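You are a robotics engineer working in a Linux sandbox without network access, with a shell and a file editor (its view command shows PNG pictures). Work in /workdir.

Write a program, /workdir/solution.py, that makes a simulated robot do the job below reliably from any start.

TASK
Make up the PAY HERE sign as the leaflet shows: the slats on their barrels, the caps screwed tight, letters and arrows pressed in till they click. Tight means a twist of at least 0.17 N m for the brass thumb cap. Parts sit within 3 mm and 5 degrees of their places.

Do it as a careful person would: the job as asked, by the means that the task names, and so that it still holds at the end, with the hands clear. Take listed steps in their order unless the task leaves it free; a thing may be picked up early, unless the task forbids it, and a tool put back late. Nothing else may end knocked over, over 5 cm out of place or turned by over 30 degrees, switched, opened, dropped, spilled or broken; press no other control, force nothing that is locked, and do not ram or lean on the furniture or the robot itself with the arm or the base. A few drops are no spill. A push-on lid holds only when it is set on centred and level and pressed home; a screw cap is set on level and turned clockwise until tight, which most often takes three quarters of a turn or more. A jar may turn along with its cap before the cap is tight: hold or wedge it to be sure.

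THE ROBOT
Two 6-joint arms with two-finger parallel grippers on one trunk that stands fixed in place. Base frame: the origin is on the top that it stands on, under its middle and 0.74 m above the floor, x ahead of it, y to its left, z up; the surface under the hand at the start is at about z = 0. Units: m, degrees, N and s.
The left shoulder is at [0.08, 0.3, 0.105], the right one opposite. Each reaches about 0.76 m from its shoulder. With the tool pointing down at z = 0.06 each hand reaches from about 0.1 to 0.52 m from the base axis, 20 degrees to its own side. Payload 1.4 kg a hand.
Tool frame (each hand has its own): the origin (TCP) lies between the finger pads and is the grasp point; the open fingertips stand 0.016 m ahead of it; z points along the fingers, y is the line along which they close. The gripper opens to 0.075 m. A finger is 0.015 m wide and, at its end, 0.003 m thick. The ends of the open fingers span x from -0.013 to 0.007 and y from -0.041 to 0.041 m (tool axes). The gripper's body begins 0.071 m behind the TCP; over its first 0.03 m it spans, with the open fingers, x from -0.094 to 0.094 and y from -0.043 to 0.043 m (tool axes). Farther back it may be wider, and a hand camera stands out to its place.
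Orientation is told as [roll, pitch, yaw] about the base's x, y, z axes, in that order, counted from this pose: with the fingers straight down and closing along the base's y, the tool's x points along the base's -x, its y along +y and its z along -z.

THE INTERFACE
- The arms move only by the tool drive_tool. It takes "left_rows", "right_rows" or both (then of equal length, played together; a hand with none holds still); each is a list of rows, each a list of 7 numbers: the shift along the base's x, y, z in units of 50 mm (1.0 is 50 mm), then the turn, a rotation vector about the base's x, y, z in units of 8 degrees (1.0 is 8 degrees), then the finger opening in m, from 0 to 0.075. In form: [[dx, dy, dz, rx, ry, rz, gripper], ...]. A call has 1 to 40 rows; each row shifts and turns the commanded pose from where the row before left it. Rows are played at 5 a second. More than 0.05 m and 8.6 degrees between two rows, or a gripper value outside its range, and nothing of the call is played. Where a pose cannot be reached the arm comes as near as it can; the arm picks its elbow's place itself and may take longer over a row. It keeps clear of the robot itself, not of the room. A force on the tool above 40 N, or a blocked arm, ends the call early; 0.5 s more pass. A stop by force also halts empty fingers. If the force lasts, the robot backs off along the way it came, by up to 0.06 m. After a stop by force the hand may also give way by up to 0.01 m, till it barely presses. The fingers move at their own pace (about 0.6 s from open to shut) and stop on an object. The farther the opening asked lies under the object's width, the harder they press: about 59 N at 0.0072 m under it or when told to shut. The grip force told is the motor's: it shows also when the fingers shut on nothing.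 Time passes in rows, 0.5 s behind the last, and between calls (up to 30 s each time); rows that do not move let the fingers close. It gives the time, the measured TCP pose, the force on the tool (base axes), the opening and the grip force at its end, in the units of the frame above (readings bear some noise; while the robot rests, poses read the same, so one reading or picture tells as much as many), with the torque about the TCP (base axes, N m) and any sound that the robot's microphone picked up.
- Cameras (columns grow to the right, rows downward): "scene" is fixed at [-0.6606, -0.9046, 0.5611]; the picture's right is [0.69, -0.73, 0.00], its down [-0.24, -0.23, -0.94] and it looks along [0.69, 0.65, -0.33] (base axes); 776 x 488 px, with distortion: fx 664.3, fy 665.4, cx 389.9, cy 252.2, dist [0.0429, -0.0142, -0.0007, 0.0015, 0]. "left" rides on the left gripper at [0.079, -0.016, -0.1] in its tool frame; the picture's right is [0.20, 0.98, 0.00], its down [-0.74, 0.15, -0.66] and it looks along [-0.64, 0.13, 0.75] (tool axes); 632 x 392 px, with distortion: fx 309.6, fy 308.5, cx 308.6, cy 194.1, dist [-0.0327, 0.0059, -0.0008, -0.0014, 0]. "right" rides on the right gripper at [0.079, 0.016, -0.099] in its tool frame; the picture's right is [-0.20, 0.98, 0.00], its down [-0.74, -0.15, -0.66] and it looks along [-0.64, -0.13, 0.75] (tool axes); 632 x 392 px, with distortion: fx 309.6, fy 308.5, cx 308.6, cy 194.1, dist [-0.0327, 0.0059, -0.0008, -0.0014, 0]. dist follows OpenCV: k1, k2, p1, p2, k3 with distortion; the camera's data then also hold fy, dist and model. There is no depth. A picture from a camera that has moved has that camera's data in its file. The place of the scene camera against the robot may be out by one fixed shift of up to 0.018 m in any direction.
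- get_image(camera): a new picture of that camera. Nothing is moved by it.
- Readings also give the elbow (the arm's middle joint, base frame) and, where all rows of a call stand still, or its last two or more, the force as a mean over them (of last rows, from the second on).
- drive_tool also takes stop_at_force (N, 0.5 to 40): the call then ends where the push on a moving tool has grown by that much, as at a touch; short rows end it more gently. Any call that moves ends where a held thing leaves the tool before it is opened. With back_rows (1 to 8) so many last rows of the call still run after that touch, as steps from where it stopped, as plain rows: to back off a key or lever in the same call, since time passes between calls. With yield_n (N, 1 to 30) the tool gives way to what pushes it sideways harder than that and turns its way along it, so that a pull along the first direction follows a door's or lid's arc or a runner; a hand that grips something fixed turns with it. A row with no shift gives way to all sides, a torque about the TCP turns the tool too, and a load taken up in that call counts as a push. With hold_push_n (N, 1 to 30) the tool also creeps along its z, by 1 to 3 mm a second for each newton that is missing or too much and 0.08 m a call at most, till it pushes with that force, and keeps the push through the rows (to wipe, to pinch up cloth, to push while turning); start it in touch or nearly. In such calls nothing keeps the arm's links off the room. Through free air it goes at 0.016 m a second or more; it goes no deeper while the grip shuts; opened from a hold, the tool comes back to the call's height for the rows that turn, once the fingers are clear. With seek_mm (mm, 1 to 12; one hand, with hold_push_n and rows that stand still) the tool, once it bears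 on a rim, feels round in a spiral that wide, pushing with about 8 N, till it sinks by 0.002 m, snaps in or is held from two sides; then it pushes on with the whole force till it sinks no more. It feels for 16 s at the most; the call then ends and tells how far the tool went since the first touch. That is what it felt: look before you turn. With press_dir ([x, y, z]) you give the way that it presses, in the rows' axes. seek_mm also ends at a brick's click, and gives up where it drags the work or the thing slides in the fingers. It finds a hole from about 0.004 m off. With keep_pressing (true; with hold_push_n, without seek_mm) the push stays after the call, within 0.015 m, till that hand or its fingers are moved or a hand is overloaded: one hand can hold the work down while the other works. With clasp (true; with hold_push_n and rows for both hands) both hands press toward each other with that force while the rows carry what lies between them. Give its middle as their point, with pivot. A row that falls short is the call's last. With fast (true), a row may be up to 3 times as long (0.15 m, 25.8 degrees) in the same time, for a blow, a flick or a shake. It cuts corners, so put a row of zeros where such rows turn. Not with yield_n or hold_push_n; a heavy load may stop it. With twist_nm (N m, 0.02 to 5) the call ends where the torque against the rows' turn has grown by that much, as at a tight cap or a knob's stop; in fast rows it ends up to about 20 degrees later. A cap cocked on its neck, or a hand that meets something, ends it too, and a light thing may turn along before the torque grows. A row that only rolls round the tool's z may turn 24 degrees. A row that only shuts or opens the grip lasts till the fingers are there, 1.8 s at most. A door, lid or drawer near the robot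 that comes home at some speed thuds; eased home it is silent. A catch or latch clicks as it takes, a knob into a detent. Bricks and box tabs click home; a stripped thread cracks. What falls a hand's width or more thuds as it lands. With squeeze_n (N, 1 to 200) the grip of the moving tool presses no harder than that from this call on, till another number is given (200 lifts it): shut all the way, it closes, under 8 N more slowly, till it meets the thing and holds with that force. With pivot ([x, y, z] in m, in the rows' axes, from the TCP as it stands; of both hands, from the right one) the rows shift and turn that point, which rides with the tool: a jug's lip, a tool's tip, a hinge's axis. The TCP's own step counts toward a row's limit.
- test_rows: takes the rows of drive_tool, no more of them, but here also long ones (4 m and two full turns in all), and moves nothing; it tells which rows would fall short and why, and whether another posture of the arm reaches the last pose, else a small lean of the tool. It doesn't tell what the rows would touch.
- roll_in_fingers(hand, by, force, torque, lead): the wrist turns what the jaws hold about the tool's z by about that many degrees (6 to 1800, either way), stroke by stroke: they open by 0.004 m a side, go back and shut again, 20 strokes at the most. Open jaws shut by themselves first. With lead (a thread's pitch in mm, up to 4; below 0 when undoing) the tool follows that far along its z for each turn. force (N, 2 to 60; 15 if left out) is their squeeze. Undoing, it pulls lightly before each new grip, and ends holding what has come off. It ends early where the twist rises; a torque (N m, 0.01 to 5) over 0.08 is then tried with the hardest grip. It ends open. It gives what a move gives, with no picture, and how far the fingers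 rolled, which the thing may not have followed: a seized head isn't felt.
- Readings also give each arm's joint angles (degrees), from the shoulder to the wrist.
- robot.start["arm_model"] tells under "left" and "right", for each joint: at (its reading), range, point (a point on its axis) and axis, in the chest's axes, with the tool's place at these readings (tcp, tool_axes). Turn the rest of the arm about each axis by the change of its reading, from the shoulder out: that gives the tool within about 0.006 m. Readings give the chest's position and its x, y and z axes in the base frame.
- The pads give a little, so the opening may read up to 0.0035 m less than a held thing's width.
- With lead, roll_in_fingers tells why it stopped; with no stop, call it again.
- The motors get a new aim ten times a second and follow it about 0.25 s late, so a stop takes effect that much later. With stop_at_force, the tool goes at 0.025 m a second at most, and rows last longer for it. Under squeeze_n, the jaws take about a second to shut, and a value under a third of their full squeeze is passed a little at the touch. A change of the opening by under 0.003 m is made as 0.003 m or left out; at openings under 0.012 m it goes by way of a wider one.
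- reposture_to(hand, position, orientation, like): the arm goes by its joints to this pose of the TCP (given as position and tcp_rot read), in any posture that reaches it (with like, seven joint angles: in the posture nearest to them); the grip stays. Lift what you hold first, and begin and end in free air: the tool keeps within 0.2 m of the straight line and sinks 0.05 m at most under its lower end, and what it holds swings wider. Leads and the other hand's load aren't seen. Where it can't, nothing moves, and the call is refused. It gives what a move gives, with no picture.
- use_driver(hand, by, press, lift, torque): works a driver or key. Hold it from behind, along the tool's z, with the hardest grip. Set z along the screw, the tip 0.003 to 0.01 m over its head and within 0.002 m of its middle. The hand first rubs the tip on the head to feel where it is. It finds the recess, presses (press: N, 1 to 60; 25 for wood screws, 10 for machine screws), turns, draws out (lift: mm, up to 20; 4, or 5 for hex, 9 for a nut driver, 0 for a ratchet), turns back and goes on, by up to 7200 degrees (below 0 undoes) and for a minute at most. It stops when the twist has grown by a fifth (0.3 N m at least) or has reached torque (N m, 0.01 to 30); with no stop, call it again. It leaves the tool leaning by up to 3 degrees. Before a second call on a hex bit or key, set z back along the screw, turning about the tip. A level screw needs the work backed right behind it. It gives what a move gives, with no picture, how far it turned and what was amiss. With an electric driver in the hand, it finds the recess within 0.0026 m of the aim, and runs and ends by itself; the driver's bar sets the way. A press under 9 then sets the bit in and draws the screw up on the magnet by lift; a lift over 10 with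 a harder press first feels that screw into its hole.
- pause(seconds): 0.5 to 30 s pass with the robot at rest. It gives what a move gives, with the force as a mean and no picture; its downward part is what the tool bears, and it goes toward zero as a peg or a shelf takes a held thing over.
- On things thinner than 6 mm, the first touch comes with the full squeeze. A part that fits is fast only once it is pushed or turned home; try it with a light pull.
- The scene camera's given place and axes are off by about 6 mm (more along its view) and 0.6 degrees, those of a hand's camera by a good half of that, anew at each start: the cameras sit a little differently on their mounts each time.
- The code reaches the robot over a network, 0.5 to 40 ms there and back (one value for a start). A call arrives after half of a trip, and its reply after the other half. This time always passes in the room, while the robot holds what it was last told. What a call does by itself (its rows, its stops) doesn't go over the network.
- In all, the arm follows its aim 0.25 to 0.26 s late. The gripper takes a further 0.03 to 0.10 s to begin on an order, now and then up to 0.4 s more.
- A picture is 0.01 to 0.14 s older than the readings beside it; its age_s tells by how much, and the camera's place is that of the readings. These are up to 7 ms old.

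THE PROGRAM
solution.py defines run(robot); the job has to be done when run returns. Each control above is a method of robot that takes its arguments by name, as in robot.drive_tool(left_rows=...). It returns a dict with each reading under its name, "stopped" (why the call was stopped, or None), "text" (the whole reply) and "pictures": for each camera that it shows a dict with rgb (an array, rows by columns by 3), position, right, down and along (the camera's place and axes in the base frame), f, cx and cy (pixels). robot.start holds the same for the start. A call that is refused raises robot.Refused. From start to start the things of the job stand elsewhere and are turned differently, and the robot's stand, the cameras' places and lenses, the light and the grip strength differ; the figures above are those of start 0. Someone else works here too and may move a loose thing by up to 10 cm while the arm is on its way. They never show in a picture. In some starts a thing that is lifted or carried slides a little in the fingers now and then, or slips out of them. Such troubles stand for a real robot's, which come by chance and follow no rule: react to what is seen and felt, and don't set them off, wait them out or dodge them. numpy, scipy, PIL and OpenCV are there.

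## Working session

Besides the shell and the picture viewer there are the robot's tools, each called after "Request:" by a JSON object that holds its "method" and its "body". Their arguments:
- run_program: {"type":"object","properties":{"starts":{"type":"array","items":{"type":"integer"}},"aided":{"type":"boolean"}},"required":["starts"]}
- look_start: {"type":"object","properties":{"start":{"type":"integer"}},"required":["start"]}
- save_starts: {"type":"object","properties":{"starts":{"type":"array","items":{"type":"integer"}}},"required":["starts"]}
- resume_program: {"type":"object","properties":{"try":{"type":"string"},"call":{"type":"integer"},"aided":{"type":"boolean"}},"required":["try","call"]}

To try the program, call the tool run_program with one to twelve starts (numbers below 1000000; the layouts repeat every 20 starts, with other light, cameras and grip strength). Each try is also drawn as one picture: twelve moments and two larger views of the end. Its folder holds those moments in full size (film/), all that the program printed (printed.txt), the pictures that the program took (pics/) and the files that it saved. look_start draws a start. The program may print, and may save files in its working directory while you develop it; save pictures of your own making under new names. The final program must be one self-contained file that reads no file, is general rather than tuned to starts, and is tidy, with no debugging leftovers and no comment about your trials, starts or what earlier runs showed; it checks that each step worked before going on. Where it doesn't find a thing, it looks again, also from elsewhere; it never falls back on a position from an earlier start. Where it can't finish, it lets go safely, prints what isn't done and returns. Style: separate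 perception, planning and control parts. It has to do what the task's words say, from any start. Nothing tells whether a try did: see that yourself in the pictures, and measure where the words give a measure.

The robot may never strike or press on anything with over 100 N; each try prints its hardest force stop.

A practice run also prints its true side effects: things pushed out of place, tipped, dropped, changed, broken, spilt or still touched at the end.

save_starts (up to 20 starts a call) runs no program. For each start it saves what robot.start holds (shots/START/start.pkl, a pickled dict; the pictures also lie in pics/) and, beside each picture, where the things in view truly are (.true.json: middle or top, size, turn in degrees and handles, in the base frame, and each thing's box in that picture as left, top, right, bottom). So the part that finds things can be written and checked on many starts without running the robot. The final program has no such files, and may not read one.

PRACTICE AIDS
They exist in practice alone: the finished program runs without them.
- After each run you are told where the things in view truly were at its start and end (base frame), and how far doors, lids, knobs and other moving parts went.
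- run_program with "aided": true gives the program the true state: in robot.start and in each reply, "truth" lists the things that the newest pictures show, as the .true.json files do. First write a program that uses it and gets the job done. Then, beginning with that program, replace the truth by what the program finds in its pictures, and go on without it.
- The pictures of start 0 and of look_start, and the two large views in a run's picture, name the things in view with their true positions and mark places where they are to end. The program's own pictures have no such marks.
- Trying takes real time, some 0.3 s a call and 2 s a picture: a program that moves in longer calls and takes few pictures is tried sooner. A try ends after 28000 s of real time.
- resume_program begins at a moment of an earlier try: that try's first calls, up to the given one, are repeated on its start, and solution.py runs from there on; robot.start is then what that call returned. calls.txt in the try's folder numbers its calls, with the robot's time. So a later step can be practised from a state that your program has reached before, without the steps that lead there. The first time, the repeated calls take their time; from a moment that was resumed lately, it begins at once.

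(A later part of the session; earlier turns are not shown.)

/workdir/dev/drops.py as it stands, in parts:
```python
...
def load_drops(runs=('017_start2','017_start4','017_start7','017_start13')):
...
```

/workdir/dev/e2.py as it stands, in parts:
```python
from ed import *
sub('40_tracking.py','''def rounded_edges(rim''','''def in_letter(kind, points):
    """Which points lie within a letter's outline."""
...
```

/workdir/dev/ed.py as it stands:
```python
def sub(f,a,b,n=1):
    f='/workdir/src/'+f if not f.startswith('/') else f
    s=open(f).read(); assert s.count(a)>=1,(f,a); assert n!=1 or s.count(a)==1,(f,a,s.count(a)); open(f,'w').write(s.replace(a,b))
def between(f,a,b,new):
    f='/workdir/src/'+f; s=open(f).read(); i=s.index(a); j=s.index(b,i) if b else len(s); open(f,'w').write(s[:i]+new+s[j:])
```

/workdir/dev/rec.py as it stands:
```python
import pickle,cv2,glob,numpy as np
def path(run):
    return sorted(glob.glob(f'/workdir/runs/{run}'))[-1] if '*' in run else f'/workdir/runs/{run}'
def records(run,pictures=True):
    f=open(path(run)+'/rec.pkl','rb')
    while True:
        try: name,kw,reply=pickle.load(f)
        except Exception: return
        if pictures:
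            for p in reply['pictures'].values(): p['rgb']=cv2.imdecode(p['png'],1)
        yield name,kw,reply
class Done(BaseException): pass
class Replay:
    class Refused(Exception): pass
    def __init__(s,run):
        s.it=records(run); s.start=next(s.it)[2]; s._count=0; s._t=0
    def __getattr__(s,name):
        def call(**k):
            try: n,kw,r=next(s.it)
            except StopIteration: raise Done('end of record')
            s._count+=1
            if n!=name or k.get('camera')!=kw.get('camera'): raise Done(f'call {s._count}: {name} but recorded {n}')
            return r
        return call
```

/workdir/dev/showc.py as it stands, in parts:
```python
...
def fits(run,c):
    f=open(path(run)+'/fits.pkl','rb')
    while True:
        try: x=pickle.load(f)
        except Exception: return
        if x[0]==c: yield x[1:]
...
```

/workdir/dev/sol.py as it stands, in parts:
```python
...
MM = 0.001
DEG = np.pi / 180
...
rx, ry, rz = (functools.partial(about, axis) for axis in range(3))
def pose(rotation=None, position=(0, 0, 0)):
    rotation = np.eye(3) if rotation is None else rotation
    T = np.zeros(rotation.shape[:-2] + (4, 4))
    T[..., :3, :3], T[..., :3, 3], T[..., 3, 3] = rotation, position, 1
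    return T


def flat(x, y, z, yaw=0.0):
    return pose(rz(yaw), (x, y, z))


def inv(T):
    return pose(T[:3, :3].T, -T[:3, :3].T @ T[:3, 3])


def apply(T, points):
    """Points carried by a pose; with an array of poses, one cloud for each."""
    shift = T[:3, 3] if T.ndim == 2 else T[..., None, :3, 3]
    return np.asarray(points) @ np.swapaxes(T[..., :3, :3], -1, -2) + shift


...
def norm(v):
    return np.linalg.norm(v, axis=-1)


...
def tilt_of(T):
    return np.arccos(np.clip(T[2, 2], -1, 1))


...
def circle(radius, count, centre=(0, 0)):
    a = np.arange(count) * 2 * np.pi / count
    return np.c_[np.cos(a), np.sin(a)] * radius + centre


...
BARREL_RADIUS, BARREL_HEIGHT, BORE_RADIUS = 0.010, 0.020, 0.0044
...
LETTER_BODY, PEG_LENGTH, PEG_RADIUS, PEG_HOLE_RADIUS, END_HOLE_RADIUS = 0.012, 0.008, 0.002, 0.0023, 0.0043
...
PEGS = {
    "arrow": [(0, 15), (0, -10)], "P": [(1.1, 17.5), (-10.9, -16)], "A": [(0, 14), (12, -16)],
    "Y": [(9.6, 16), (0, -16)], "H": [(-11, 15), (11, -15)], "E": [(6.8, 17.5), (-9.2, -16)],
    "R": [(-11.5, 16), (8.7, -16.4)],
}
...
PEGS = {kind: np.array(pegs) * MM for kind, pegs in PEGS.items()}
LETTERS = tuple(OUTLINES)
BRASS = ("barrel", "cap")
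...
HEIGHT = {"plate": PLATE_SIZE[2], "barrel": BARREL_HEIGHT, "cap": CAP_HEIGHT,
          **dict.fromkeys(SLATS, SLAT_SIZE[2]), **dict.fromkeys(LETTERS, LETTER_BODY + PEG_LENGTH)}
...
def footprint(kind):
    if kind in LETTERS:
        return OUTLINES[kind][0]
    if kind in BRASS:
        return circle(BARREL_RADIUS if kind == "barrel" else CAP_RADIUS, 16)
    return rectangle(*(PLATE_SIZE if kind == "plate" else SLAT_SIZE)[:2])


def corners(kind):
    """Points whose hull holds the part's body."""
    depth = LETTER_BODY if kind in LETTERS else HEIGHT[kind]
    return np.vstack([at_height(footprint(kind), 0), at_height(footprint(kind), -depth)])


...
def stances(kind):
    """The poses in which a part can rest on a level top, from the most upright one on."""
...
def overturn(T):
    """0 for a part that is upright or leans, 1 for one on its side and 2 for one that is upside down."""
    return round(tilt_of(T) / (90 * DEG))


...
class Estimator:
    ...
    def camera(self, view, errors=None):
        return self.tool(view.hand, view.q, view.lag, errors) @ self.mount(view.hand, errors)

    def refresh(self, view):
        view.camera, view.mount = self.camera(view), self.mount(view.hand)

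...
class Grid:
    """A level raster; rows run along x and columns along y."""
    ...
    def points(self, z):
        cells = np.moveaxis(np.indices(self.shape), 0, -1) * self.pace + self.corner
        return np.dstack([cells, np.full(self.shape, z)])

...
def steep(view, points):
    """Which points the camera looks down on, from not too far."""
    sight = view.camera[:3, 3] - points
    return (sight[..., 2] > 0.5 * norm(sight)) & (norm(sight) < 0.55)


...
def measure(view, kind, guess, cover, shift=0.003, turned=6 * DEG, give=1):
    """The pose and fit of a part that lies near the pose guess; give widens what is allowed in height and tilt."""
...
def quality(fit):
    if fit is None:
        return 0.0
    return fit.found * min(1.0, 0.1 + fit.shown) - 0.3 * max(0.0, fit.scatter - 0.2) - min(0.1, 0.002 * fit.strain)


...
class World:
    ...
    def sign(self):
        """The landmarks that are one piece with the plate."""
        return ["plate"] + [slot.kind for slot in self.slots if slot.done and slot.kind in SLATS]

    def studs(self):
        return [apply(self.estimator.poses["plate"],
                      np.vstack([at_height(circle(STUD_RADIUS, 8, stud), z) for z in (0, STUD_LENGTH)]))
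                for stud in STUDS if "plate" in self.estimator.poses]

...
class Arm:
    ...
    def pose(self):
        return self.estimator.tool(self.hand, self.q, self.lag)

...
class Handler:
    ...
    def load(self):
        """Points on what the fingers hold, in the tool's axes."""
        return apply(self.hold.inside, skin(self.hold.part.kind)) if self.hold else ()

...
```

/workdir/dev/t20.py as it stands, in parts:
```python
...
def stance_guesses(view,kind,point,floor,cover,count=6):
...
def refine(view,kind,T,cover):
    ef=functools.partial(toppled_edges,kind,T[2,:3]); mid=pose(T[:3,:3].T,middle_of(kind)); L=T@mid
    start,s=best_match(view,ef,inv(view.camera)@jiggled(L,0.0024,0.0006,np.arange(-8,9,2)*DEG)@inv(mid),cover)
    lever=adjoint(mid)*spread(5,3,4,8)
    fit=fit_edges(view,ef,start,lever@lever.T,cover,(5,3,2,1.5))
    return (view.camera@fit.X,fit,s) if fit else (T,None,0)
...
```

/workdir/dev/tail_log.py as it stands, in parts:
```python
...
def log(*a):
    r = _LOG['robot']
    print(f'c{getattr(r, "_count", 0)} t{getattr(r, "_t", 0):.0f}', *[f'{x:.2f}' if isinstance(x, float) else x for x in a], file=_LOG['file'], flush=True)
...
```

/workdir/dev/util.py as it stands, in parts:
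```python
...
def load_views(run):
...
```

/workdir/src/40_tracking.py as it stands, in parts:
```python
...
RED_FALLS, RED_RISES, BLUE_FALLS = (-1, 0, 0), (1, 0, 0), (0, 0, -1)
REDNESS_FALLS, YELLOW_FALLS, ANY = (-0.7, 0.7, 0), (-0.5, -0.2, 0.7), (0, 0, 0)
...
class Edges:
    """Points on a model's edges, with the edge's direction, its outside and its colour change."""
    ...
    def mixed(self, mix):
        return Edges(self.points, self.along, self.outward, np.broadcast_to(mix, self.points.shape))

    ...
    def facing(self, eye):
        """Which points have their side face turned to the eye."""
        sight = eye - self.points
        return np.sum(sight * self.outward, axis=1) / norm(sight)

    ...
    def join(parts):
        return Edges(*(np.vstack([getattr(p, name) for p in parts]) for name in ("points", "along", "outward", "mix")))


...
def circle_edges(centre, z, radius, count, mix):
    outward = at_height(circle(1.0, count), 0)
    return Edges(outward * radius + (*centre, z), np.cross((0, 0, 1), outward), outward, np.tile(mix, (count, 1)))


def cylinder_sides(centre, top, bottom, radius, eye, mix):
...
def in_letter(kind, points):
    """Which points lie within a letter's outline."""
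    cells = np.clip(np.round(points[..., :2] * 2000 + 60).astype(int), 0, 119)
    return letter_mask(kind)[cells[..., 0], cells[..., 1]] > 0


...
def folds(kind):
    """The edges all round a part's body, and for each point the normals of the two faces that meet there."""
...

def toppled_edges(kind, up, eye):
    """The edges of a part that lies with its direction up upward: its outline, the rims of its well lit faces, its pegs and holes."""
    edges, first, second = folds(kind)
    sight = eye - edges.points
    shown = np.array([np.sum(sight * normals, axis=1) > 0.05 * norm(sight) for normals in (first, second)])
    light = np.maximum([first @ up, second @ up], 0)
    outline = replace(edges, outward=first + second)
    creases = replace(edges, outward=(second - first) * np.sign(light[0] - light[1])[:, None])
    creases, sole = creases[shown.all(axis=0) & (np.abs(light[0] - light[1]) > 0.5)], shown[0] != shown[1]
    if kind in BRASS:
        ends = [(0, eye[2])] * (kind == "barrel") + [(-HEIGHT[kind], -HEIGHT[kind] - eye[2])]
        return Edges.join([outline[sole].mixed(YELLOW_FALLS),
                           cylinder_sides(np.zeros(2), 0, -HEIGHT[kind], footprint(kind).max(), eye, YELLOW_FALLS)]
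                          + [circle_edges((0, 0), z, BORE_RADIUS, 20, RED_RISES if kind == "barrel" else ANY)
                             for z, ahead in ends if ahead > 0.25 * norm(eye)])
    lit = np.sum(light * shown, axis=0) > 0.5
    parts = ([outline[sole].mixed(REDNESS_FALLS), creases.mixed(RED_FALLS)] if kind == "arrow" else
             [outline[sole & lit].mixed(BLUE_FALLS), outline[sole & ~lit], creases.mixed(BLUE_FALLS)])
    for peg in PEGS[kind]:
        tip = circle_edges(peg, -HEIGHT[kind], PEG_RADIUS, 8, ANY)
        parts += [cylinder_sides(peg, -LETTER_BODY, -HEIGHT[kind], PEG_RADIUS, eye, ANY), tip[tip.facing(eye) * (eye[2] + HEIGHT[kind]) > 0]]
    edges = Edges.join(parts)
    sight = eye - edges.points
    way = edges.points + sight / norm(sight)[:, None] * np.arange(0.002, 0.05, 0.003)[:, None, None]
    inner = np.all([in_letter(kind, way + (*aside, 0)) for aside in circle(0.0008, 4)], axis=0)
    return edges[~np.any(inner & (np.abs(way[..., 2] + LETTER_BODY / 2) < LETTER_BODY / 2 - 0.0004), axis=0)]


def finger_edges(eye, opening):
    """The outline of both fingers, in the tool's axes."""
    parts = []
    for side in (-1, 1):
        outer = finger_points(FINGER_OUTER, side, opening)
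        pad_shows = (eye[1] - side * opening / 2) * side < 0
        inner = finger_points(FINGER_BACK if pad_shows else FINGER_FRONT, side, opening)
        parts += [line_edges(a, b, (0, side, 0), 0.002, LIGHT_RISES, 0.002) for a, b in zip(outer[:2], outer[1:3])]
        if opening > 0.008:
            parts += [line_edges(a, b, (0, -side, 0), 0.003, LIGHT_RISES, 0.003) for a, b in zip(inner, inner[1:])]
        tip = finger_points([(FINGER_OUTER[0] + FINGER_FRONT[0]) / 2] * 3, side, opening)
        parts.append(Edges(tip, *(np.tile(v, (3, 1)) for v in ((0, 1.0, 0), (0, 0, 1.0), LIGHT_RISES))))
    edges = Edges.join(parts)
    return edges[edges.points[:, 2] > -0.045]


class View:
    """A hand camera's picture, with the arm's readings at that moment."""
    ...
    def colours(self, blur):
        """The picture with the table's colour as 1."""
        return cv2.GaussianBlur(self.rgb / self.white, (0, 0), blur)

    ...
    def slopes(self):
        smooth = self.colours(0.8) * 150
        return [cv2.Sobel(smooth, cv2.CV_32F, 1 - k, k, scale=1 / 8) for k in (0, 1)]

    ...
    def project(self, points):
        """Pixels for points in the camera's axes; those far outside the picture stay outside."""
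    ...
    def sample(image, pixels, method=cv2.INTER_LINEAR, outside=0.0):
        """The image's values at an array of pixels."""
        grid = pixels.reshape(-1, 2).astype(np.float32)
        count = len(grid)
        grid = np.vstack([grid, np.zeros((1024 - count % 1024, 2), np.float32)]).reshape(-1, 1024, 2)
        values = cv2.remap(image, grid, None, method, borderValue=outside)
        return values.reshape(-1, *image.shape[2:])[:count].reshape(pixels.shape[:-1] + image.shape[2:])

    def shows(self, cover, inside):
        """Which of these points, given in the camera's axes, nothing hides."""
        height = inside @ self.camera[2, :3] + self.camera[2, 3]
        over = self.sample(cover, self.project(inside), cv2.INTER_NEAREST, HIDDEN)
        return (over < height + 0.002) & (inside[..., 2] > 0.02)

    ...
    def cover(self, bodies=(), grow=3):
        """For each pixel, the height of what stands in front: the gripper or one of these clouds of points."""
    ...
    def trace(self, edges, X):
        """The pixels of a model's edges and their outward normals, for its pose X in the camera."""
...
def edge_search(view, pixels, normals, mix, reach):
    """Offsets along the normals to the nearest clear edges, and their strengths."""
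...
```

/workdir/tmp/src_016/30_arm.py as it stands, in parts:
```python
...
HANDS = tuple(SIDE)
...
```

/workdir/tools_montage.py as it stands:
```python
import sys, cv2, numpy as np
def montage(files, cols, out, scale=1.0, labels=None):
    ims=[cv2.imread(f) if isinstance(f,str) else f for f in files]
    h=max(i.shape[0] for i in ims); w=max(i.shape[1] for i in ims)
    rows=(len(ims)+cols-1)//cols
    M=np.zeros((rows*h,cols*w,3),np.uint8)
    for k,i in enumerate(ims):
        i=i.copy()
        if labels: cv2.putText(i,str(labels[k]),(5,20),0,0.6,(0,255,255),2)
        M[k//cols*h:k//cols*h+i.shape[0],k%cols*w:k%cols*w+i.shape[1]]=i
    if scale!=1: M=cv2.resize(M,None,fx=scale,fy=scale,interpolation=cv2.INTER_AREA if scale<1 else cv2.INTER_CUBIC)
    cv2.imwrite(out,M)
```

View /workdir/tmp/a.png

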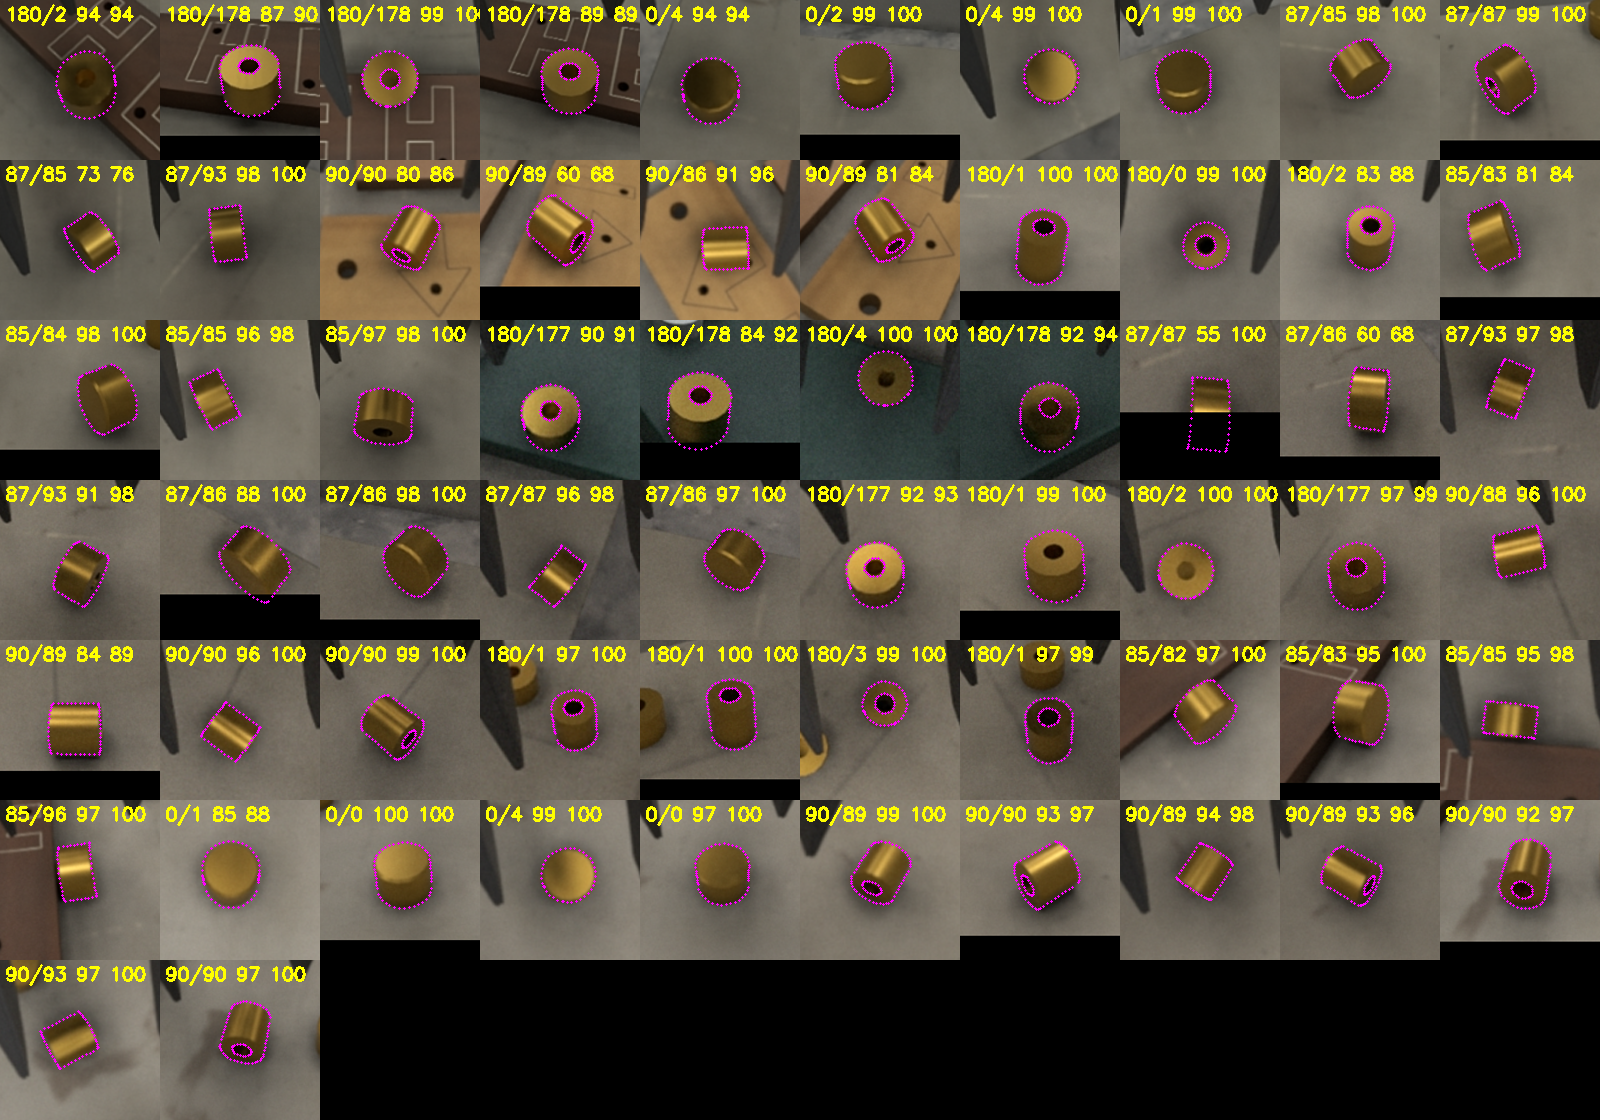

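```bash
cd /workdir/dev; cat > t21.py <<'E'
from t20 import *
from util import load_views
def blemish(view,kind,T,cover):
    X=inv(view.camera)@T; px=norm(X[:3,3])/view.focal[0]
    pts=Grid(np.full(2,-0.022),(56,56),0.0008).points(0).reshape(-1,3)
    face=abs(inv(X)[2,3])/norm(X[:3,3])
    m=0.0008+2*px/max(face,0.5)
    pts=pts[norm(pts)<0.006] if kind in BRASS else pts[np.all([in_letter(kind,pts+(*a,0)) for a in circle(m,8)],axis=0)]
    ins=apply(X,pts); ok=view.shows(cover,ins); 
    if ok.sum()<30: return (np.nan,)*4
    pts=pts[ok]; pix=view.project(ins[ok]); ch=2 if kind not in BRASS+('arrow',) else 0 if kind in BRASS else 1
    val=view.sample(view.colours(0.8),pix); top=np.median(val.max(axis=1))
    g=np.hypot(*[view.sample(s,pix)[:,ch] for s in view.slopes()])/150/top
    A=np.c_[np.ones(len(pts)),pts[:,:2]*100]
    if kind in BRASS: pass
    r=(val[:,ch]-A@np.linalg.lstsq(A,val[:,ch],rcond=None)[0])/top
    return np.sort(g)[-12]*100, np.sort(np.abs(r))[-10]*100, px*1000, face
if __name__=='__main__':
  try: F=pickle.load(open('../tmp/dropfits.pkl','rb'))
  except Exception: F=None
  D=load_drops()
  if F is None:
    F=[]
    for d in D:
        v=d['view']; c=np.array(d['tr']['centre']); cover=v.cover(); k=d['kind']
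        R=sorted([refine(v,k,T,cover) for s,T in stance_guesses(v,k,c,d['floor'][0],cover)],key=lambda r:-quality(r[1])); F.append((R[0][0],quality(R[0][1])))
    pickle.dump(F,open('../tmp/dropfits.pkl','wb'))
  for d,(T,q) in zip(D,F):
    k=d['kind']; v=d['view']
    if k=='barrel' or q<0.6 or (k!='cap' and d['tr']['tilt']==90): continue
    eye=apply(inv(T),v.camera[:3,3]); depth=LETTER_BODY if k in LETTERS else HEIGHT[k]
    if eye[2]<0: T=T@flat(0,0,-depth)
    print(d['run'][9:],d['c'],k,d['tr']['tilt'],'q%.2f'%q,'g %.1f r %.1f px %.2f face %.2f'%blemish(v,k,T,v.cover()))
E
python3 t21.py | pr -2 -t -w 130
```

```text
2 116 R 180 q0.74 g 10.6 r 46.8 px 0.64 face 0.88		 4 222 cap 180 q0.85 g 37.6 r 65.7 px 0.53 face 0.72
2 118 R 180 q0.71 g 8.9 r 43.7 px 0.55 face 0.72		 4 224 cap 180 q1.00 g 25.8 r 48.7 px 0.64 face 1.00
2 120 R 180 q0.89 g 6.8 r 22.9 px 0.64 face 1.00		 4 226 cap 180 q0.93 g 23.7 r 33.7 px 0.53 face 0.86
2 136 A 180 q0.92 g 12.4 r 42.6 px 0.69 face 0.86		 7 143 E 180 q0.68 g 13.2 r 48.2 px 0.73 face 0.88
2 138 A 180 q0.87 g 13.4 r 49.1 px 0.55 face 0.68		 7 145 E 180 q0.80 g 14.5 r 53.5 px 0.54 face 0.69
2 140 A 180 q0.92 g 5.3 r 17.5 px 0.64 face 0.99		 7 147 E 180 q0.84 g 7.6 r 21.0 px 0.66 face 0.97
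2 142 A 180 q0.83 g 10.9 r 39.7 px 0.55 face 0.83		 7 149 E 180 q0.81 g 11.5 r 37.9 px 0.55 face 0.77
2 160 P 26 q0.80 g 1.8 r 2.0 px 0.64 face 0.80			 7 166 A 29 q0.74 g 4.1 r 2.1 px 0.61 face 0.96
2 162 P 26 q0.80 g 3.0 r 2.9 px 0.54 face 0.85			 7 172 A 29 q0.82 g 3.7 r 13.6 px 0.52 face 0.97
2 164 P 26 q0.97 g 4.5 r 7.7 px 0.64 face 0.87			 7 192 cap 87 q0.96 g 17.6 r 6.5 px 0.66 face 0.01
2 200 cap 180 q0.94 g 11.0 r 19.0 px 0.63 face 0.92		 7 194 cap 87 q0.91 g 23.1 r 35.6 px 0.56 face 0.21
2 202 cap 180 q0.87 g 39.7 r 71.0 px 0.55 face 0.70		 7 210 cap 87 q0.88 g 2.8 r 3.4 px 0.64 face 0.36
2 204 cap 180 q1.00 g 18.0 r 33.3 px 0.65 face 1.00		 7 212 cap 87 q0.98 g 1.8 r 2.5 px 0.57 face 0.58
2 206 cap 180 q0.89 g 27.0 r 46.2 px 0.54 face 0.82		 7 214 cap 87 q0.98 g 32.4 r 7.5 px 0.66 face 0.03
2 219 cap 0 q0.95 g 6.4 r 7.4 px 0.64 face 0.94			 7 216 cap 87 q0.97 g 1.7 r 2.7 px 0.58 face 0.52
2 221 cap 0 q0.99 g 1.0 r 1.3 px 0.58 face 0.68			 7 234 cap 180 q0.92 g 33.4 r 57.0 px 0.67 face 0.90
2 223 cap 0 q0.99 g 4.8 r 4.1 px 0.66 face 1.00			 7 236 cap 180 q0.99 g 44.8 r 83.1 px 0.55 face 0.66
2 225 cap 0 q0.99 g 1.3 r 2.5 px 0.57 face 0.82			 7 238 cap 180 q1.00 g 16.9 r 27.4 px 0.67 face 1.00
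2 240 cap 87 q0.98 g 3.0 r 1.6 px 0.68 face 0.39		 7 240 cap 180 q0.97 g 23.5 r 42.6 px 0.55 face 0.86
2 242 cap 87 q0.99 g 30.5 r 57.6 px 0.57 face 0.34		 13 70 E 180 q0.88 g 14.1 r 48.5 px 0.71 face 0.85
2 244 cap 87 q0.73 g 13.2 r 2.5 px 0.67 face 0.18		 13 72 E 180 q0.82 g 15.4 r 50.5 px 0.60 face 0.66
2 246 cap 87 q0.97 g 42.0 r 15.0 px 0.58 face 0.01		 13 74 E 180 q0.78 g 6.2 r 24.0 px 0.65 face 0.97
4 68 R 180 q0.71 g 9.2 r 29.4 px 0.78 face 0.85			 13 76 E 180 q0.86 g 9.8 r 38.7 px 0.58 face 0.82
4 70 R 180 q0.89 g 5.6 r 23.5 px 0.65 face 1.00			 13 141 Y 93 q0.64 g 37.0 r 26.9 px 0.61 face 0.01
4 86 P 180 q0.84 g 12.1 r 45.0 px 0.69 face 0.84		 13 162 P 180 q0.86 g 10.8 r 41.0 px 0.67 face 0.92
4 88 P 180 q0.68 g 13.0 r 52.7 px 0.53 face 0.72		 13 164 P 180 q0.89 g 13.5 r 54.9 px 0.57 face 0.68
4 90 P 180 q0.86 g 7.1 r 24.1 px 0.66 face 0.99			 13 166 P 180 q0.85 g 9.4 r 32.6 px 0.68 face 1.00
4 155 Y 180 q0.83 g 11.9 r 39.6 px 0.61 face 0.94		 13 168 P 180 q0.86 g 11.6 r 47.8 px 0.56 face 0.81
4 157 Y 180 q0.83 g 13.9 r 46.1 px 0.52 face 0.71		 13 219 cap 85 q0.97 g 2.3 r 1.7 px 0.68 face 0.35
4 159 Y 180 q0.98 g 6.6 r 18.5 px 0.65 face 1.00		 13 221 cap 85 q0.95 g 0.9 r 1.2 px 0.55 face 0.44
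4 161 Y 180 q0.88 g 10.3 r 36.9 px 0.55 face 0.85		 13 223 cap 85 q0.95 g 21.0 r 21.1 px 0.66 face 0.06
4 195 cap 85 q0.82 g 5.4 r 1.7 px 0.61 face 0.16		 13 225 cap 85 q0.97 g 19.5 r 8.9 px 0.55 face 0.04
4 197 cap 85 q0.98 g 0.7 r 1.0 px 0.53 face 0.41		 13 243 cap 0 q0.87 g 1.6 r 2.1 px 0.60 face 0.94
4 199 cap 85 q0.99 g 10.1 r 2.7 px 0.63 face 0.01		 13 245 cap 0 q1.00 g 1.5 r 1.3 px 0.56 face 0.65
4 201 cap 85 q0.98 g 53.8 r 88.2 px 0.51 face 0.39		 13 247 cap 0 q1.00 g 5.0 r 4.8 px 0.65 face 1.00
4 220 cap 180 q0.90 g 33.3 r 56.7 px 0.64 face 0.90		 13 249 cap 0 q0.97 g 1.7 r 1.6 px 0.57 face 0.80
```

```bash
cd /workdir/dev; cat > t22.py <<'E'
from t21 import *
import re
res=[]
for s in range(20,30):
    run=f'016_start{s}'; meas={int(l.split()[0][1:]) for l in open(path(run)+'/log.txt') if ' measured ' in l}
    f=open(path(run)+'/fits.pkl','rb'); F={}
    while True:
        try: c,k,X=pickle.load(f)
        except EOFError: break
        if c in meas and k in LETTERS+('cap',): F[c]=(k,X)
    for i,(n,kw,r) in enumerate(records(run,False)):
        if n=='drive_tool': op={h:r[h+'_width'] for h in HANDS}
        if i in F:
            h=kw['camera']; p=r['pictures'][h]; p['rgb']=cv2.imdecode(p['png'],1); v=View(h,p,op[h]); k,X=F[i]
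            res.append((blemish(v,k,v.camera@X,v.cover())[1],run[-2:],i,k))
res=[r for r in res if r[0]==r[0]]; res.sort(reverse=True); print(len(res),[(round(float(r[0])),)+r[1:] for r in res[:25]])
res=[]
for s in range(20):
    w=pickle.load(open(f'../tmp/w{s}.pkl','rb')); V=load_views(f'{"007" if s<10 else "011"}_start{s}')
    for v in V:
        v.white=w.white[v.hand]; w.estimator.refresh(v); cover=v.cover(w.studs())
        for p in w.loose:
            if p.kind!='barrel' and steep(v,p.pose[:3,3]) and v.shows(cover,apply(inv(v.camera),p.pose[None,:3,3]))[0]:
                T,fit=measure(v,p.kind,p.pose,cover,0.005)
                if quality(fit)>0.66: b=blemish(v,p.kind,T,cover); res.append((b[1],s,p.kind,round(b[2],1),round(quality(fit),2)))
    if s>7: break
print(len(res)); res=[r for r in res if r[0]==r[0]]; res.sort(reverse=True); print(len(res),[(round(float(r[0])),)+r[1:] for r in res[:25]])
E
python3 t22.py | sed 's/np.float64//g'
```

```text
296 [(54, '29', 706, 'cap'), (48, '25', 869, 'E'), (47, '20', 721, 'cap'), (37, '29', 677, 'cap'), (36, '28', 722, 'cap'), (27, '28', 1241, 'E'), (26, '20', 296, 'cap'), (22, '24', 644, 'arrow'), (20, '24', 472, 'cap'), (18, '28', 322, 'cap'), (18, '21', 575, 'cap'), (17, '29', 521, 'cap'), (16, '23', 577, 'P'), (16, '23', 848, 'E'), (15, '26', 909, 'arrow'), (15, '24', 753, 'arrow'), (15, '23', 314, 'cap'), (15, '20', 999, 'A'), (14, '20', 961, 'arrow'), (14, '20', 943, 'arrow'), (14, '29', 523, 'cap'), (14, '25', 311, 'cap'), (13, '21', 503, 'cap'), (13, '28', 951, 'Y'), (13, '23', 246, 'cap')]
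471
470 [(34, 2, 'A', (1.1), 0.99), (32, 6, 'A', (1.3), 0.99), (28, 6, 'A', (1.5), 1.0), (25, 3, 'A', (1.2), 0.99), (4, 7, 'A', (1.5), 0.74), (4, 8, 'arrow', (1.0), 0.83), (3, 0, 'P', (0.7), 1.0), (3, 3, 'H', (1.2), 0.99), (3, 3, 'cap', (1.2), 0.97), (3, 4, 'A', (1.0), 1.0), (2, 7, 'A', (1.1), 0.83), (2, 5, 'A', (1.0), 1.0), (2, 6, 'A', (1.0), 1.0), (2, 6, 'E', (1.0), 0.96), (2, 4, 'H', (1.0), 0.83), (2, 4, 'arrow', (1.2), 0.9), (2, 3, 'A', (1.1), 1.0), (2, 8, 'E', (1.4), 0.95), (2, 1, 'arrow', (0.7), 0.96), (2, 4, 'E', (1.0), 0.83), (2, 0, 'P', (1.0), 0.99), (2, 0, 'arrow', (1.0), 0.96), (2, 3, 'arrow', (1.0), 0.93), (2, 8, 'A', (1.2), 0.89), (2, 3, 'E', (1.1), 1.0)]
```

```bash
cd /workdir/dev; python3 showc.py 6 1.6 -1 016_start25:869,311 016_start20:721,296,999,961 016_start28:722,1241,322,951 016_start24:644,472 016_start21:575,503 016_start29:521 016_start23:577,848,314
```

```text
(no output)
```

View /workdir/tmp/a.png

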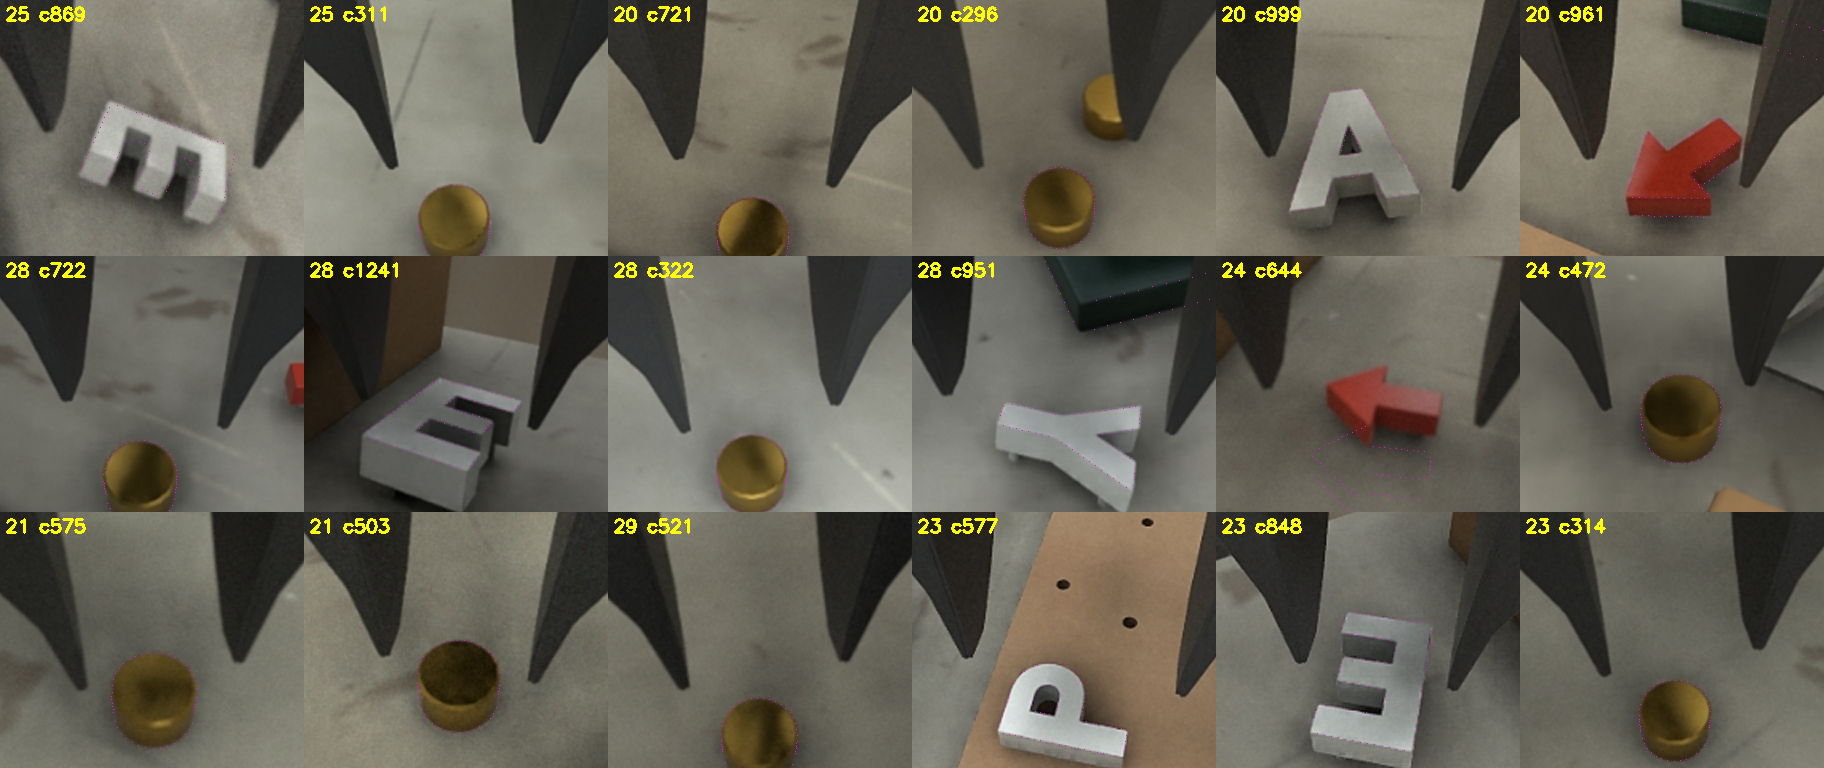

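```bash
cd /workdir/dev; cat > e3.py <<'E'
from ed import *
between('40_tracking.py','def toppled_edges(','def finger_edges(','''def unhidden(kind, edges, eye):
    """The edge points that a letter's own body does not hide."""
    sight = eye - edges.points
    way = edges.points + sight / norm(sight)[:, None] * np.arange(0.002, 0.05, 0.003)[:, None, None]
    inner = np.all([in_letter(kind, way + (*aside, 0)) for aside in circle(0.0008, 4)], axis=0)
    return edges[~np.any(inner & (np.abs(way[..., 2] + LETTER_BODY / 2) < LETTER_BODY / 2 - 0.0004), axis=0)]


def underside_edges(kind, eye):
    """What shows of a letter's pegs, or of the hole in a brass part's foot."""
    beyond = -HEIGHT[kind] - eye[2]
    if kind in BRASS:
        hole = circle_edges((0, 0), -HEIGHT[kind], BORE_RADIUS, 20, RED_RISES if kind == "barrel" else ANY)
        return hole[:len(hole) * (beyond > 0.22 * norm(eye))]
    tips = Edges.join([circle_edges(peg, -HEIGHT[kind], PEG_RADIUS, 8, ANY) for peg in PEGS[kind]])
    sides = [cylinder_sides(peg, -LETTER_BODY, -HEIGHT[kind], PEG_RADIUS, eye, ANY) for peg in PEGS[kind]]
    return unhidden(kind, Edges.join(sides + [tips[tips.facing(eye) * beyond < 0]]), eye)


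def toppled_edges(kind, up, eye):
    """The edges of a part that has its direction up upward: its outline, the rims of its well lit faces and its underside's."""
    edges, first, second = folds(kind)
    sight = eye - edges.points
    shown = np.array([np.sum(sight * normals, axis=1) > 0.05 * norm(sight) for normals in (first, second)])
    outline, sole = replace(edges, outward=first + second), shown[0] != shown[1]
    if kind in BRASS:
        parts = [outline[sole].mixed(YELLOW_FALLS), underside_edges(kind, eye),
                 cylinder_sides(np.zeros(2), 0, -HEIGHT[kind], footprint(kind).max(), eye, YELLOW_FALLS)]
        bored = kind == "barrel" and eye[2] > 0.22 * norm(eye)
        return Edges.join(parts + [circle_edges((0, 0), 0, BORE_RADIUS, 20, RED_RISES)] * bored)
    light = np.maximum([first @ up, second @ up], 0)
    creases = replace(edges, outward=(second - first) * np.sign(light[0] - light[1])[:, None])
    creases, lit = creases[shown.all(axis=0) & (np.abs(light[0] - light[1]) > 0.5)], np.sum(light * shown, axis=0) > 0.5
    parts = ([outline[sole].mixed(REDNESS_FALLS), creases.mixed(RED_FALLS)] if kind == "arrow" else
             [outline[sole & lit].mixed(BLUE_FALLS), outline[sole & ~lit], creases.mixed(BLUE_FALLS)])
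    return Edges.join([unhidden(kind, Edges.join(parts), eye), underside_edges(kind, eye)])


''')
E
python3 e3.py; cd ..; python3 build.py; cd dev; cat > t23.py <<'E'
from t20 import *
def flipped(kind,T):
    return T@pose((rx if kind=='E' else ry)(np.pi),(0,0,corners(kind)[:,2].min()))
def ev(view,kind,T,cover):
    X=inv(view.camera)@T; e=underside_edges(kind,inv(X)[:3,3])
    if len(e): e=e[view.shows(cover,apply(X,e.points))]
    if len(e)<4: return None
    pix,nor=view.trace(e,X); _,s=edge_search(view,pix,nor,e.mix,1.5)
    b=np.median(norm(view.sample(view.colours(2),pix)))*150*0.5
    return len(e),round(float(np.percentile(s,30)/b*100),1),round(float(np.median(s)/b*100),1)
if __name__=='__main__':
  F=pickle.load(open('../tmp/dropfits.pkl','rb')); D=load_drops()
  for d,(T,q) in zip(D,F):
    k=d['kind']; v=d['view']
    if k in('barrel','P','R') or q<0.6: continue
    print(d['run'][9:],d['c'],k,d['tr']['tilt'],round(tilt_of(T)/DEG),*[str(ev(v,k,S,v.cover())).replace(' ','') for S in (T,flipped(k,T))])
  res=[]
  for s in range(20,30):
    run=f'016_start{s}'; meas={int(l.split()[0][1:]) for l in open(path(run)+'/log.txt') if ' measured ' in l}
    f=open(path(run)+'/fits.pkl','rb'); F={}
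    while True:
        try: c,k,X=pickle.load(f)
        except EOFError: break
        if c in meas and k in LETTERS+('cap',) and k not in 'PR': F[c]=(k,X)
    for i,(n,kw,r) in enumerate(records(run,False)):
        if n=='drive_tool': op={h:r[h+'_width'] for h in HANDS}
        if i in F:
            h=kw['camera']; p=r['pictures'][h]; p['rgb']=cv2.imdecode(p['png'],1); v=View(h,p,op[h]); k,X=F[i]
            e=ev(v,k,flipped(k,v.camera@X),v.cover())
            if e: res.append((e[1],e[2],run[-2:],i,k))
  res.sort(reverse=True); print(len(res),res[:20],file=sys.stderr)
E
python3 t23.py | pr -2 -t -w 130
```

```text
2 96 E 90 95 (6,2.0,5.6) (21,1.0,1.2)				 7 147 E 180 15 None (20,1.5,3.1)
2 98 E 90 87 (20,10.3,13.4) (16,0.7,1.8)			 7 149 E 180 2 (6,7.0,8.6) (20,7.4,9.9)
2 100 E 90 91 (19,3.7,5.7) (20,0.7,1.4)				 7 166 A 29 32 None (20,0.2,0.2)
2 136 A 180 179 (20,7.5,10.4) (4,10.2,13.0)			 7 172 A 29 30 None (20,0.2,0.4)
2 138 A 180 179 (20,12.4,15.7) None				 7 192 cap 87 87 None None
2 140 A 180 4 None (20,3.7,4.2)					 7 194 cap 87 93 None None
2 142 A 180 179 (20,8.6,12.0) None				 7 210 cap 87 86 None (20,0.0,1.3)
2 200 cap 180 2 None (20,9.1,10.1)				 7 212 cap 87 86 None (20,1.2,1.3)
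2 202 cap 180 178 (20,42.5,43.6) None				 7 214 cap 87 87 None None
2 204 cap 180 178 (20,15.3,20.0) None				 7 216 cap 87 86 None (20,1.0,1.3)
2 206 cap 180 178 (20,31.2,32.7) None				 7 234 cap 180 177 (20,31.3,33.8) None
2 219 cap 0 5 None (20,0.8,2.0)					 7 236 cap 180 1 None (20,38.3,38.9)
2 221 cap 0 2 None (20,0.3,0.3)					 7 238 cap 180 2 None (20,12.4,14.4)
2 223 cap 0 4 None (20,0.0,1.1)					 7 240 cap 180 177 (20,23.9,26.6) None
2 225 cap 0 2 None (20,0.4,0.5)					 13 70 E 180 178 (15,10.6,15.8) (7,2.2,3.6)
2 240 cap 87 85 None (20,0.0,0.2)				 13 72 E 180 179 (21,21.6,23.6) (8,0.0,5.8)
2 242 cap 87 87 (20,18.4,21.7) None				 13 74 E 180 11 None (20,0.7,1.9)
2 244 cap 87 95 None None					 13 76 E 180 178 (20,5.5,8.8) (6,1.2,8.1)
2 246 cap 87 93 None None					 13 94 arrow 90 90 (20,3.3,10.2) (20,0.0,0.9)
4 155 Y 180 178 (20,8.2,10.6) None				 13 96 arrow 90 90 (20,26.0,30.7) (20,0.0,0.0)
4 157 Y 180 178 (20,10.2,13.9) None				 13 141 Y 93 95 (20,0.0,8.5) (15,0.0,0.2)
4 159 Y 180 173 (20,2.8,3.2) None				 13 182 H 90 90 (20,5.4,9.7) (20,0.9,1.6)
4 161 Y 180 178 (20,4.3,6.7) None				 13 184 H 90 90 (6,3.9,15.4) (20,4.3,8.9)
4 195 cap 85 83 None None					 13 186 H 90 90 (18,5.5,10.7) (20,0.0,0.5)
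4 197 cap 85 84 None (20,0.0,0.4)				 13 219 cap 85 82 None (20,0.0,0.2)
4 199 cap 85 95 None None					 13 221 cap 85 83 None (20,0.3,0.4)
4 201 cap 85 97 None (20,41.0,44.2)				 13 223 cap 85 95 None None
4 220 cap 180 177 (20,24.9,28.6) None				 13 225 cap 85 84 None None
4 222 cap 180 178 (20,37.6,38.6) None				 13 243 cap 0 1 None (20,0.2,0.3)
4 224 cap 180 4 None (20,2.2,23.8)				 13 245 cap 0 0 None (20,0.2,0.6)
4 226 cap 180 178 (20,10.6,20.0) None				 13 247 cap 0 4 None (20,0.0,0.0)
7 143 E 180 2 None (20,7.8,11.6)				 13 249 cap 0 1 None (20,0.0,0.6)
7 145 E 180 178 (20,13.2,18.2) (9,0.3,1.7)262 [(6.0, 7.1, '29', 706, 'cap'), (3.3, 4.5, '20', 296, 'cap'), (2.4, 4.3, '29', 677, 'cap'), (2.0, 2.4, '21', 438, 'cap'), (1.8, 2.0, '23', 387, 'cap'), (1.7, 2.7, '25', 241, 'cap'), (1.7, 2.2, '21', 501, 'cap'), (1.6, 1.9, '27', 448, 'cap'), (1.5, 2.2, '27', 469, 'cap'), (1.5, 1.9, '21', 440, 'cap'), (1.5, 1.8, '24', 239, 'cap'), (1.4, 1.9, '25', 239, 'cap'), (1.4, 1.8, '24', 496, 'cap'), (1.2, 2.2, '27', 464, 'cap'), (1.2, 1.6, '29', 540, 'cap'), (1.2, 1.5, '23', 389, 'cap'), (1.2, 1.4, '20', 723, 'cap'), (1.1, 2.3, '26', 343, 'cap'), (1.1, 1.9, '24', 401, 'cap'), (1.1, 1.3, '20', 367, 'cap')]
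```

```bash
cd /workdir/dev; cat > t24.py <<'E'
from sol import *
@functools.lru_cache(maxsize=None)
def outer_pinches(kind):
    ring=footprint(kind)/MM
    points=np.vstack([np.linspace(a,b,12) for a,b in zip(ring,np.roll(ring,-1,axis=0))])
    out=[]
    for heading in range(0,360,5):
        R=rz(heading*DEG)[:2,:2]; along,across=(points@R).T
        left,right=along[across>across.max()-0.6],along[across<across.min()+0.6]
        off=np.abs(left[:,None]-right); width=np.ptp(across)
        mid=((left[:,None]+right)/2)[off<off.min()+1.5]
        if off.min()<0.35*width:
            for a in {round(np.percentile(mid,p,method='nearest')/6)*6:np.percentile(mid,p,method='nearest') for p in (15,85,50)}.values():
                out.append((*(R@(a,(across.max()+across.min())/2)),heading,width,off.min()/width))
    return out
for k in LETTERS:
    P=outer_pinches(k); print(k,len(P))
    for S in stances(k):
        if overturn(S)!=1: continue
        al=np.arctan2(-S[2,1],-S[2,0])/DEG
        o=[(abs((p[2]-al+180)%360-180),p[4],apply(S,(p[0]*MM,p[1]*MM,-0.006))[2]*1000,p[3]) for p in P]
        o=sorted([x for x in o if x[0]<26 and x[2]>5],key=lambda x:x[0]/5+(x[0]/12)**2+x[1]*20-min(x[2],15)/5)[:3]
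        print('   ',round(tilt_of(S)/DEG),round(al),['lean %.0f off %.2f h %.0f w %.0f'%x for x in o])
E
python3 t24.py
```

```text
arrow 52
    55 -140 ['lean 10 off 0.09 h 24 w 33', 'lean 15 off 0.18 h 24 w 33', 'lean 15 off 0.31 h 13 w 42']
    55 -40 ['lean 10 off 0.09 h 24 w 33', 'lean 15 off 0.18 h 24 w 33', 'lean 15 off 0.31 h 13 w 42']
    90 -140 ['lean 10 off 0.09 h 25 w 33', 'lean 15 off 0.18 h 25 w 33', 'lean 15 off 0.31 h 12 w 42']
    90 25 ['lean 10 off 0.12 h 18 w 44', 'lean 15 off 0.03 h 18 w 44', 'lean 15 off 0.03 h 17 w 44']
    90 90 ['lean 0 off 0.00 h 23 w 34', 'lean 5 off 0.09 h 23 w 34', 'lean 5 off 0.09 h 23 w 34']
    90 155 ['lean 10 off 0.12 h 18 w 44', 'lean 15 off 0.03 h 18 w 44', 'lean 15 off 0.03 h 17 w 44']
    90 -40 ['lean 10 off 0.09 h 25 w 33', 'lean 15 off 0.18 h 25 w 33', 'lean 15 off 0.31 h 12 w 42']
P 72
    90 -180 ['lean 0 off 0.00 h 10 w 44', 'lean 5 off 0.00 h 8 w 45', 'lean 5 off 0.02 h 9 w 45']
    90 90 ['lean 0 off 0.00 h 16 w 32', 'lean 0 off 0.00 h 13 w 32', 'lean 5 off 0.15 h 8 w 33']
    90 34 ['lean 16 off 0.00 h 16 w 37', 'lean 9 off 0.21 h 29 w 44', 'lean 14 off 0.12 h 29 w 45']
    90 -41 ['lean 1 off 0.05 h 10 w 49', 'lean 6 off 0.00 h 10 w 49', 'lean 11 off 0.00 h 13 w 49']
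A 58
    53 163 ['lean 8 off 0.04 h 8 w 50', 'lean 3 off 0.13 h 8 w 50', 'lean 13 off 0.01 h 8 w 51']
    63 -90 ['lean 15 off 0.04 h 8 w 37', 'lean 15 off 0.04 h 8 w 37', 'lean 15 off 0.04 h 6 w 37']
    90 -90 ['lean 15 off 0.04 h 6 w 37', 'lean 15 off 0.04 h 6 w 37']
    90 90 ['lean 0 off 0.00 h 44 w 38', 'lean 5 off 0.09 h 44 w 38', 'lean 5 off 0.09 h 44 w 38']
    90 17 ['lean 8 off 0.04 h 6 w 50', 'lean 3 off 0.13 h 6 w 50', 'lean 13 off 0.01 h 6 w 51']
    90 163 ['lean 8 off 0.04 h 6 w 50', 'lean 3 off 0.13 h 6 w 50', 'lean 13 off 0.01 h 6 w 51']
Y 54
    58 -17 ['lean 8 off 0.02 h 7 w 50', 'lean 3 off 0.11 h 7 w 49', 'lean 2 off 0.16 h 7 w 49']
    59 -163 ['lean 8 off 0.02 h 7 w 50', 'lean 3 off 0.11 h 7 w 49', 'lean 2 off 0.16 h 7 w 49']
    63 90 []
    90 90 []
    90 -17 ['lean 2 off 0.16 h 5 w 49', 'lean 17 off 0.05 h 17 w 44', 'lean 7 off 0.21 h 5 w 47']
    90 -90 ['lean 0 off 0.00 h 44 w 37', 'lean 5 off 0.09 h 44 w 37', 'lean 5 off 0.09 h 44 w 37']
    90 -163 ['lean 2 off 0.16 h 5 w 49', 'lean 17 off 0.05 h 17 w 44', 'lean 7 off 0.21 h 5 w 47']
H 52
    90 0 ['lean 0 off 0.00 h 30 w 44', 'lean 0 off 0.00 h 10 w 44', 'lean 5 off 0.33 h 16 w 47']
    90 -180 ['lean 0 off 0.00 h 30 w 44', 'lean 0 off 0.00 h 10 w 44', 'lean 5 off 0.33 h 16 w 47']
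    90 -90 ['lean 0 off 0.00 h 44 w 33', 'lean 0 off 0.00 h 24 w 33']
    90 90 ['lean 0 off 0.00 h 44 w 33', 'lean 0 off 0.00 h 24 w 33']
E 52
    90 0 ['lean 0 off 0.00 h 29 w 44', 'lean 0 off 0.00 h 16 w 44', 'lean 5 off 0.31 h 14 w 46']
    90 -180 ['lean 0 off 0.00 h 29 w 44', 'lean 0 off 0.00 h 16 w 44', 'lean 5 off 0.31 h 14 w 46']
    90 90 ['lean 0 off 0.00 h 44 w 29', 'lean 0 off 0.00 h 9 w 29']
    90 -90 ['lean 0 off 0.00 h 44 w 29', 'lean 0 off 0.00 h 9 w 29']
R 56
    90 3 ['lean 3 off 0.00 h 32 w 44', 'lean 3 off 0.00 h 22 w 44', 'lean 3 off 0.00 h 26 w 44']
    90 -180 ['lean 0 off 0.00 h 11 w 44', 'lean 0 off 0.00 h 5 w 44', 'lean 5 off 0.02 h 9 w 45']
    90 -90 []
    90 90 ['lean 0 off 0.00 h 44 w 34']
    90 59 ['lean 14 off 0.13 h 22 w 55', 'lean 9 off 0.22 h 22 w 54', 'lean 19 off 0.05 h 22 w 55']
```

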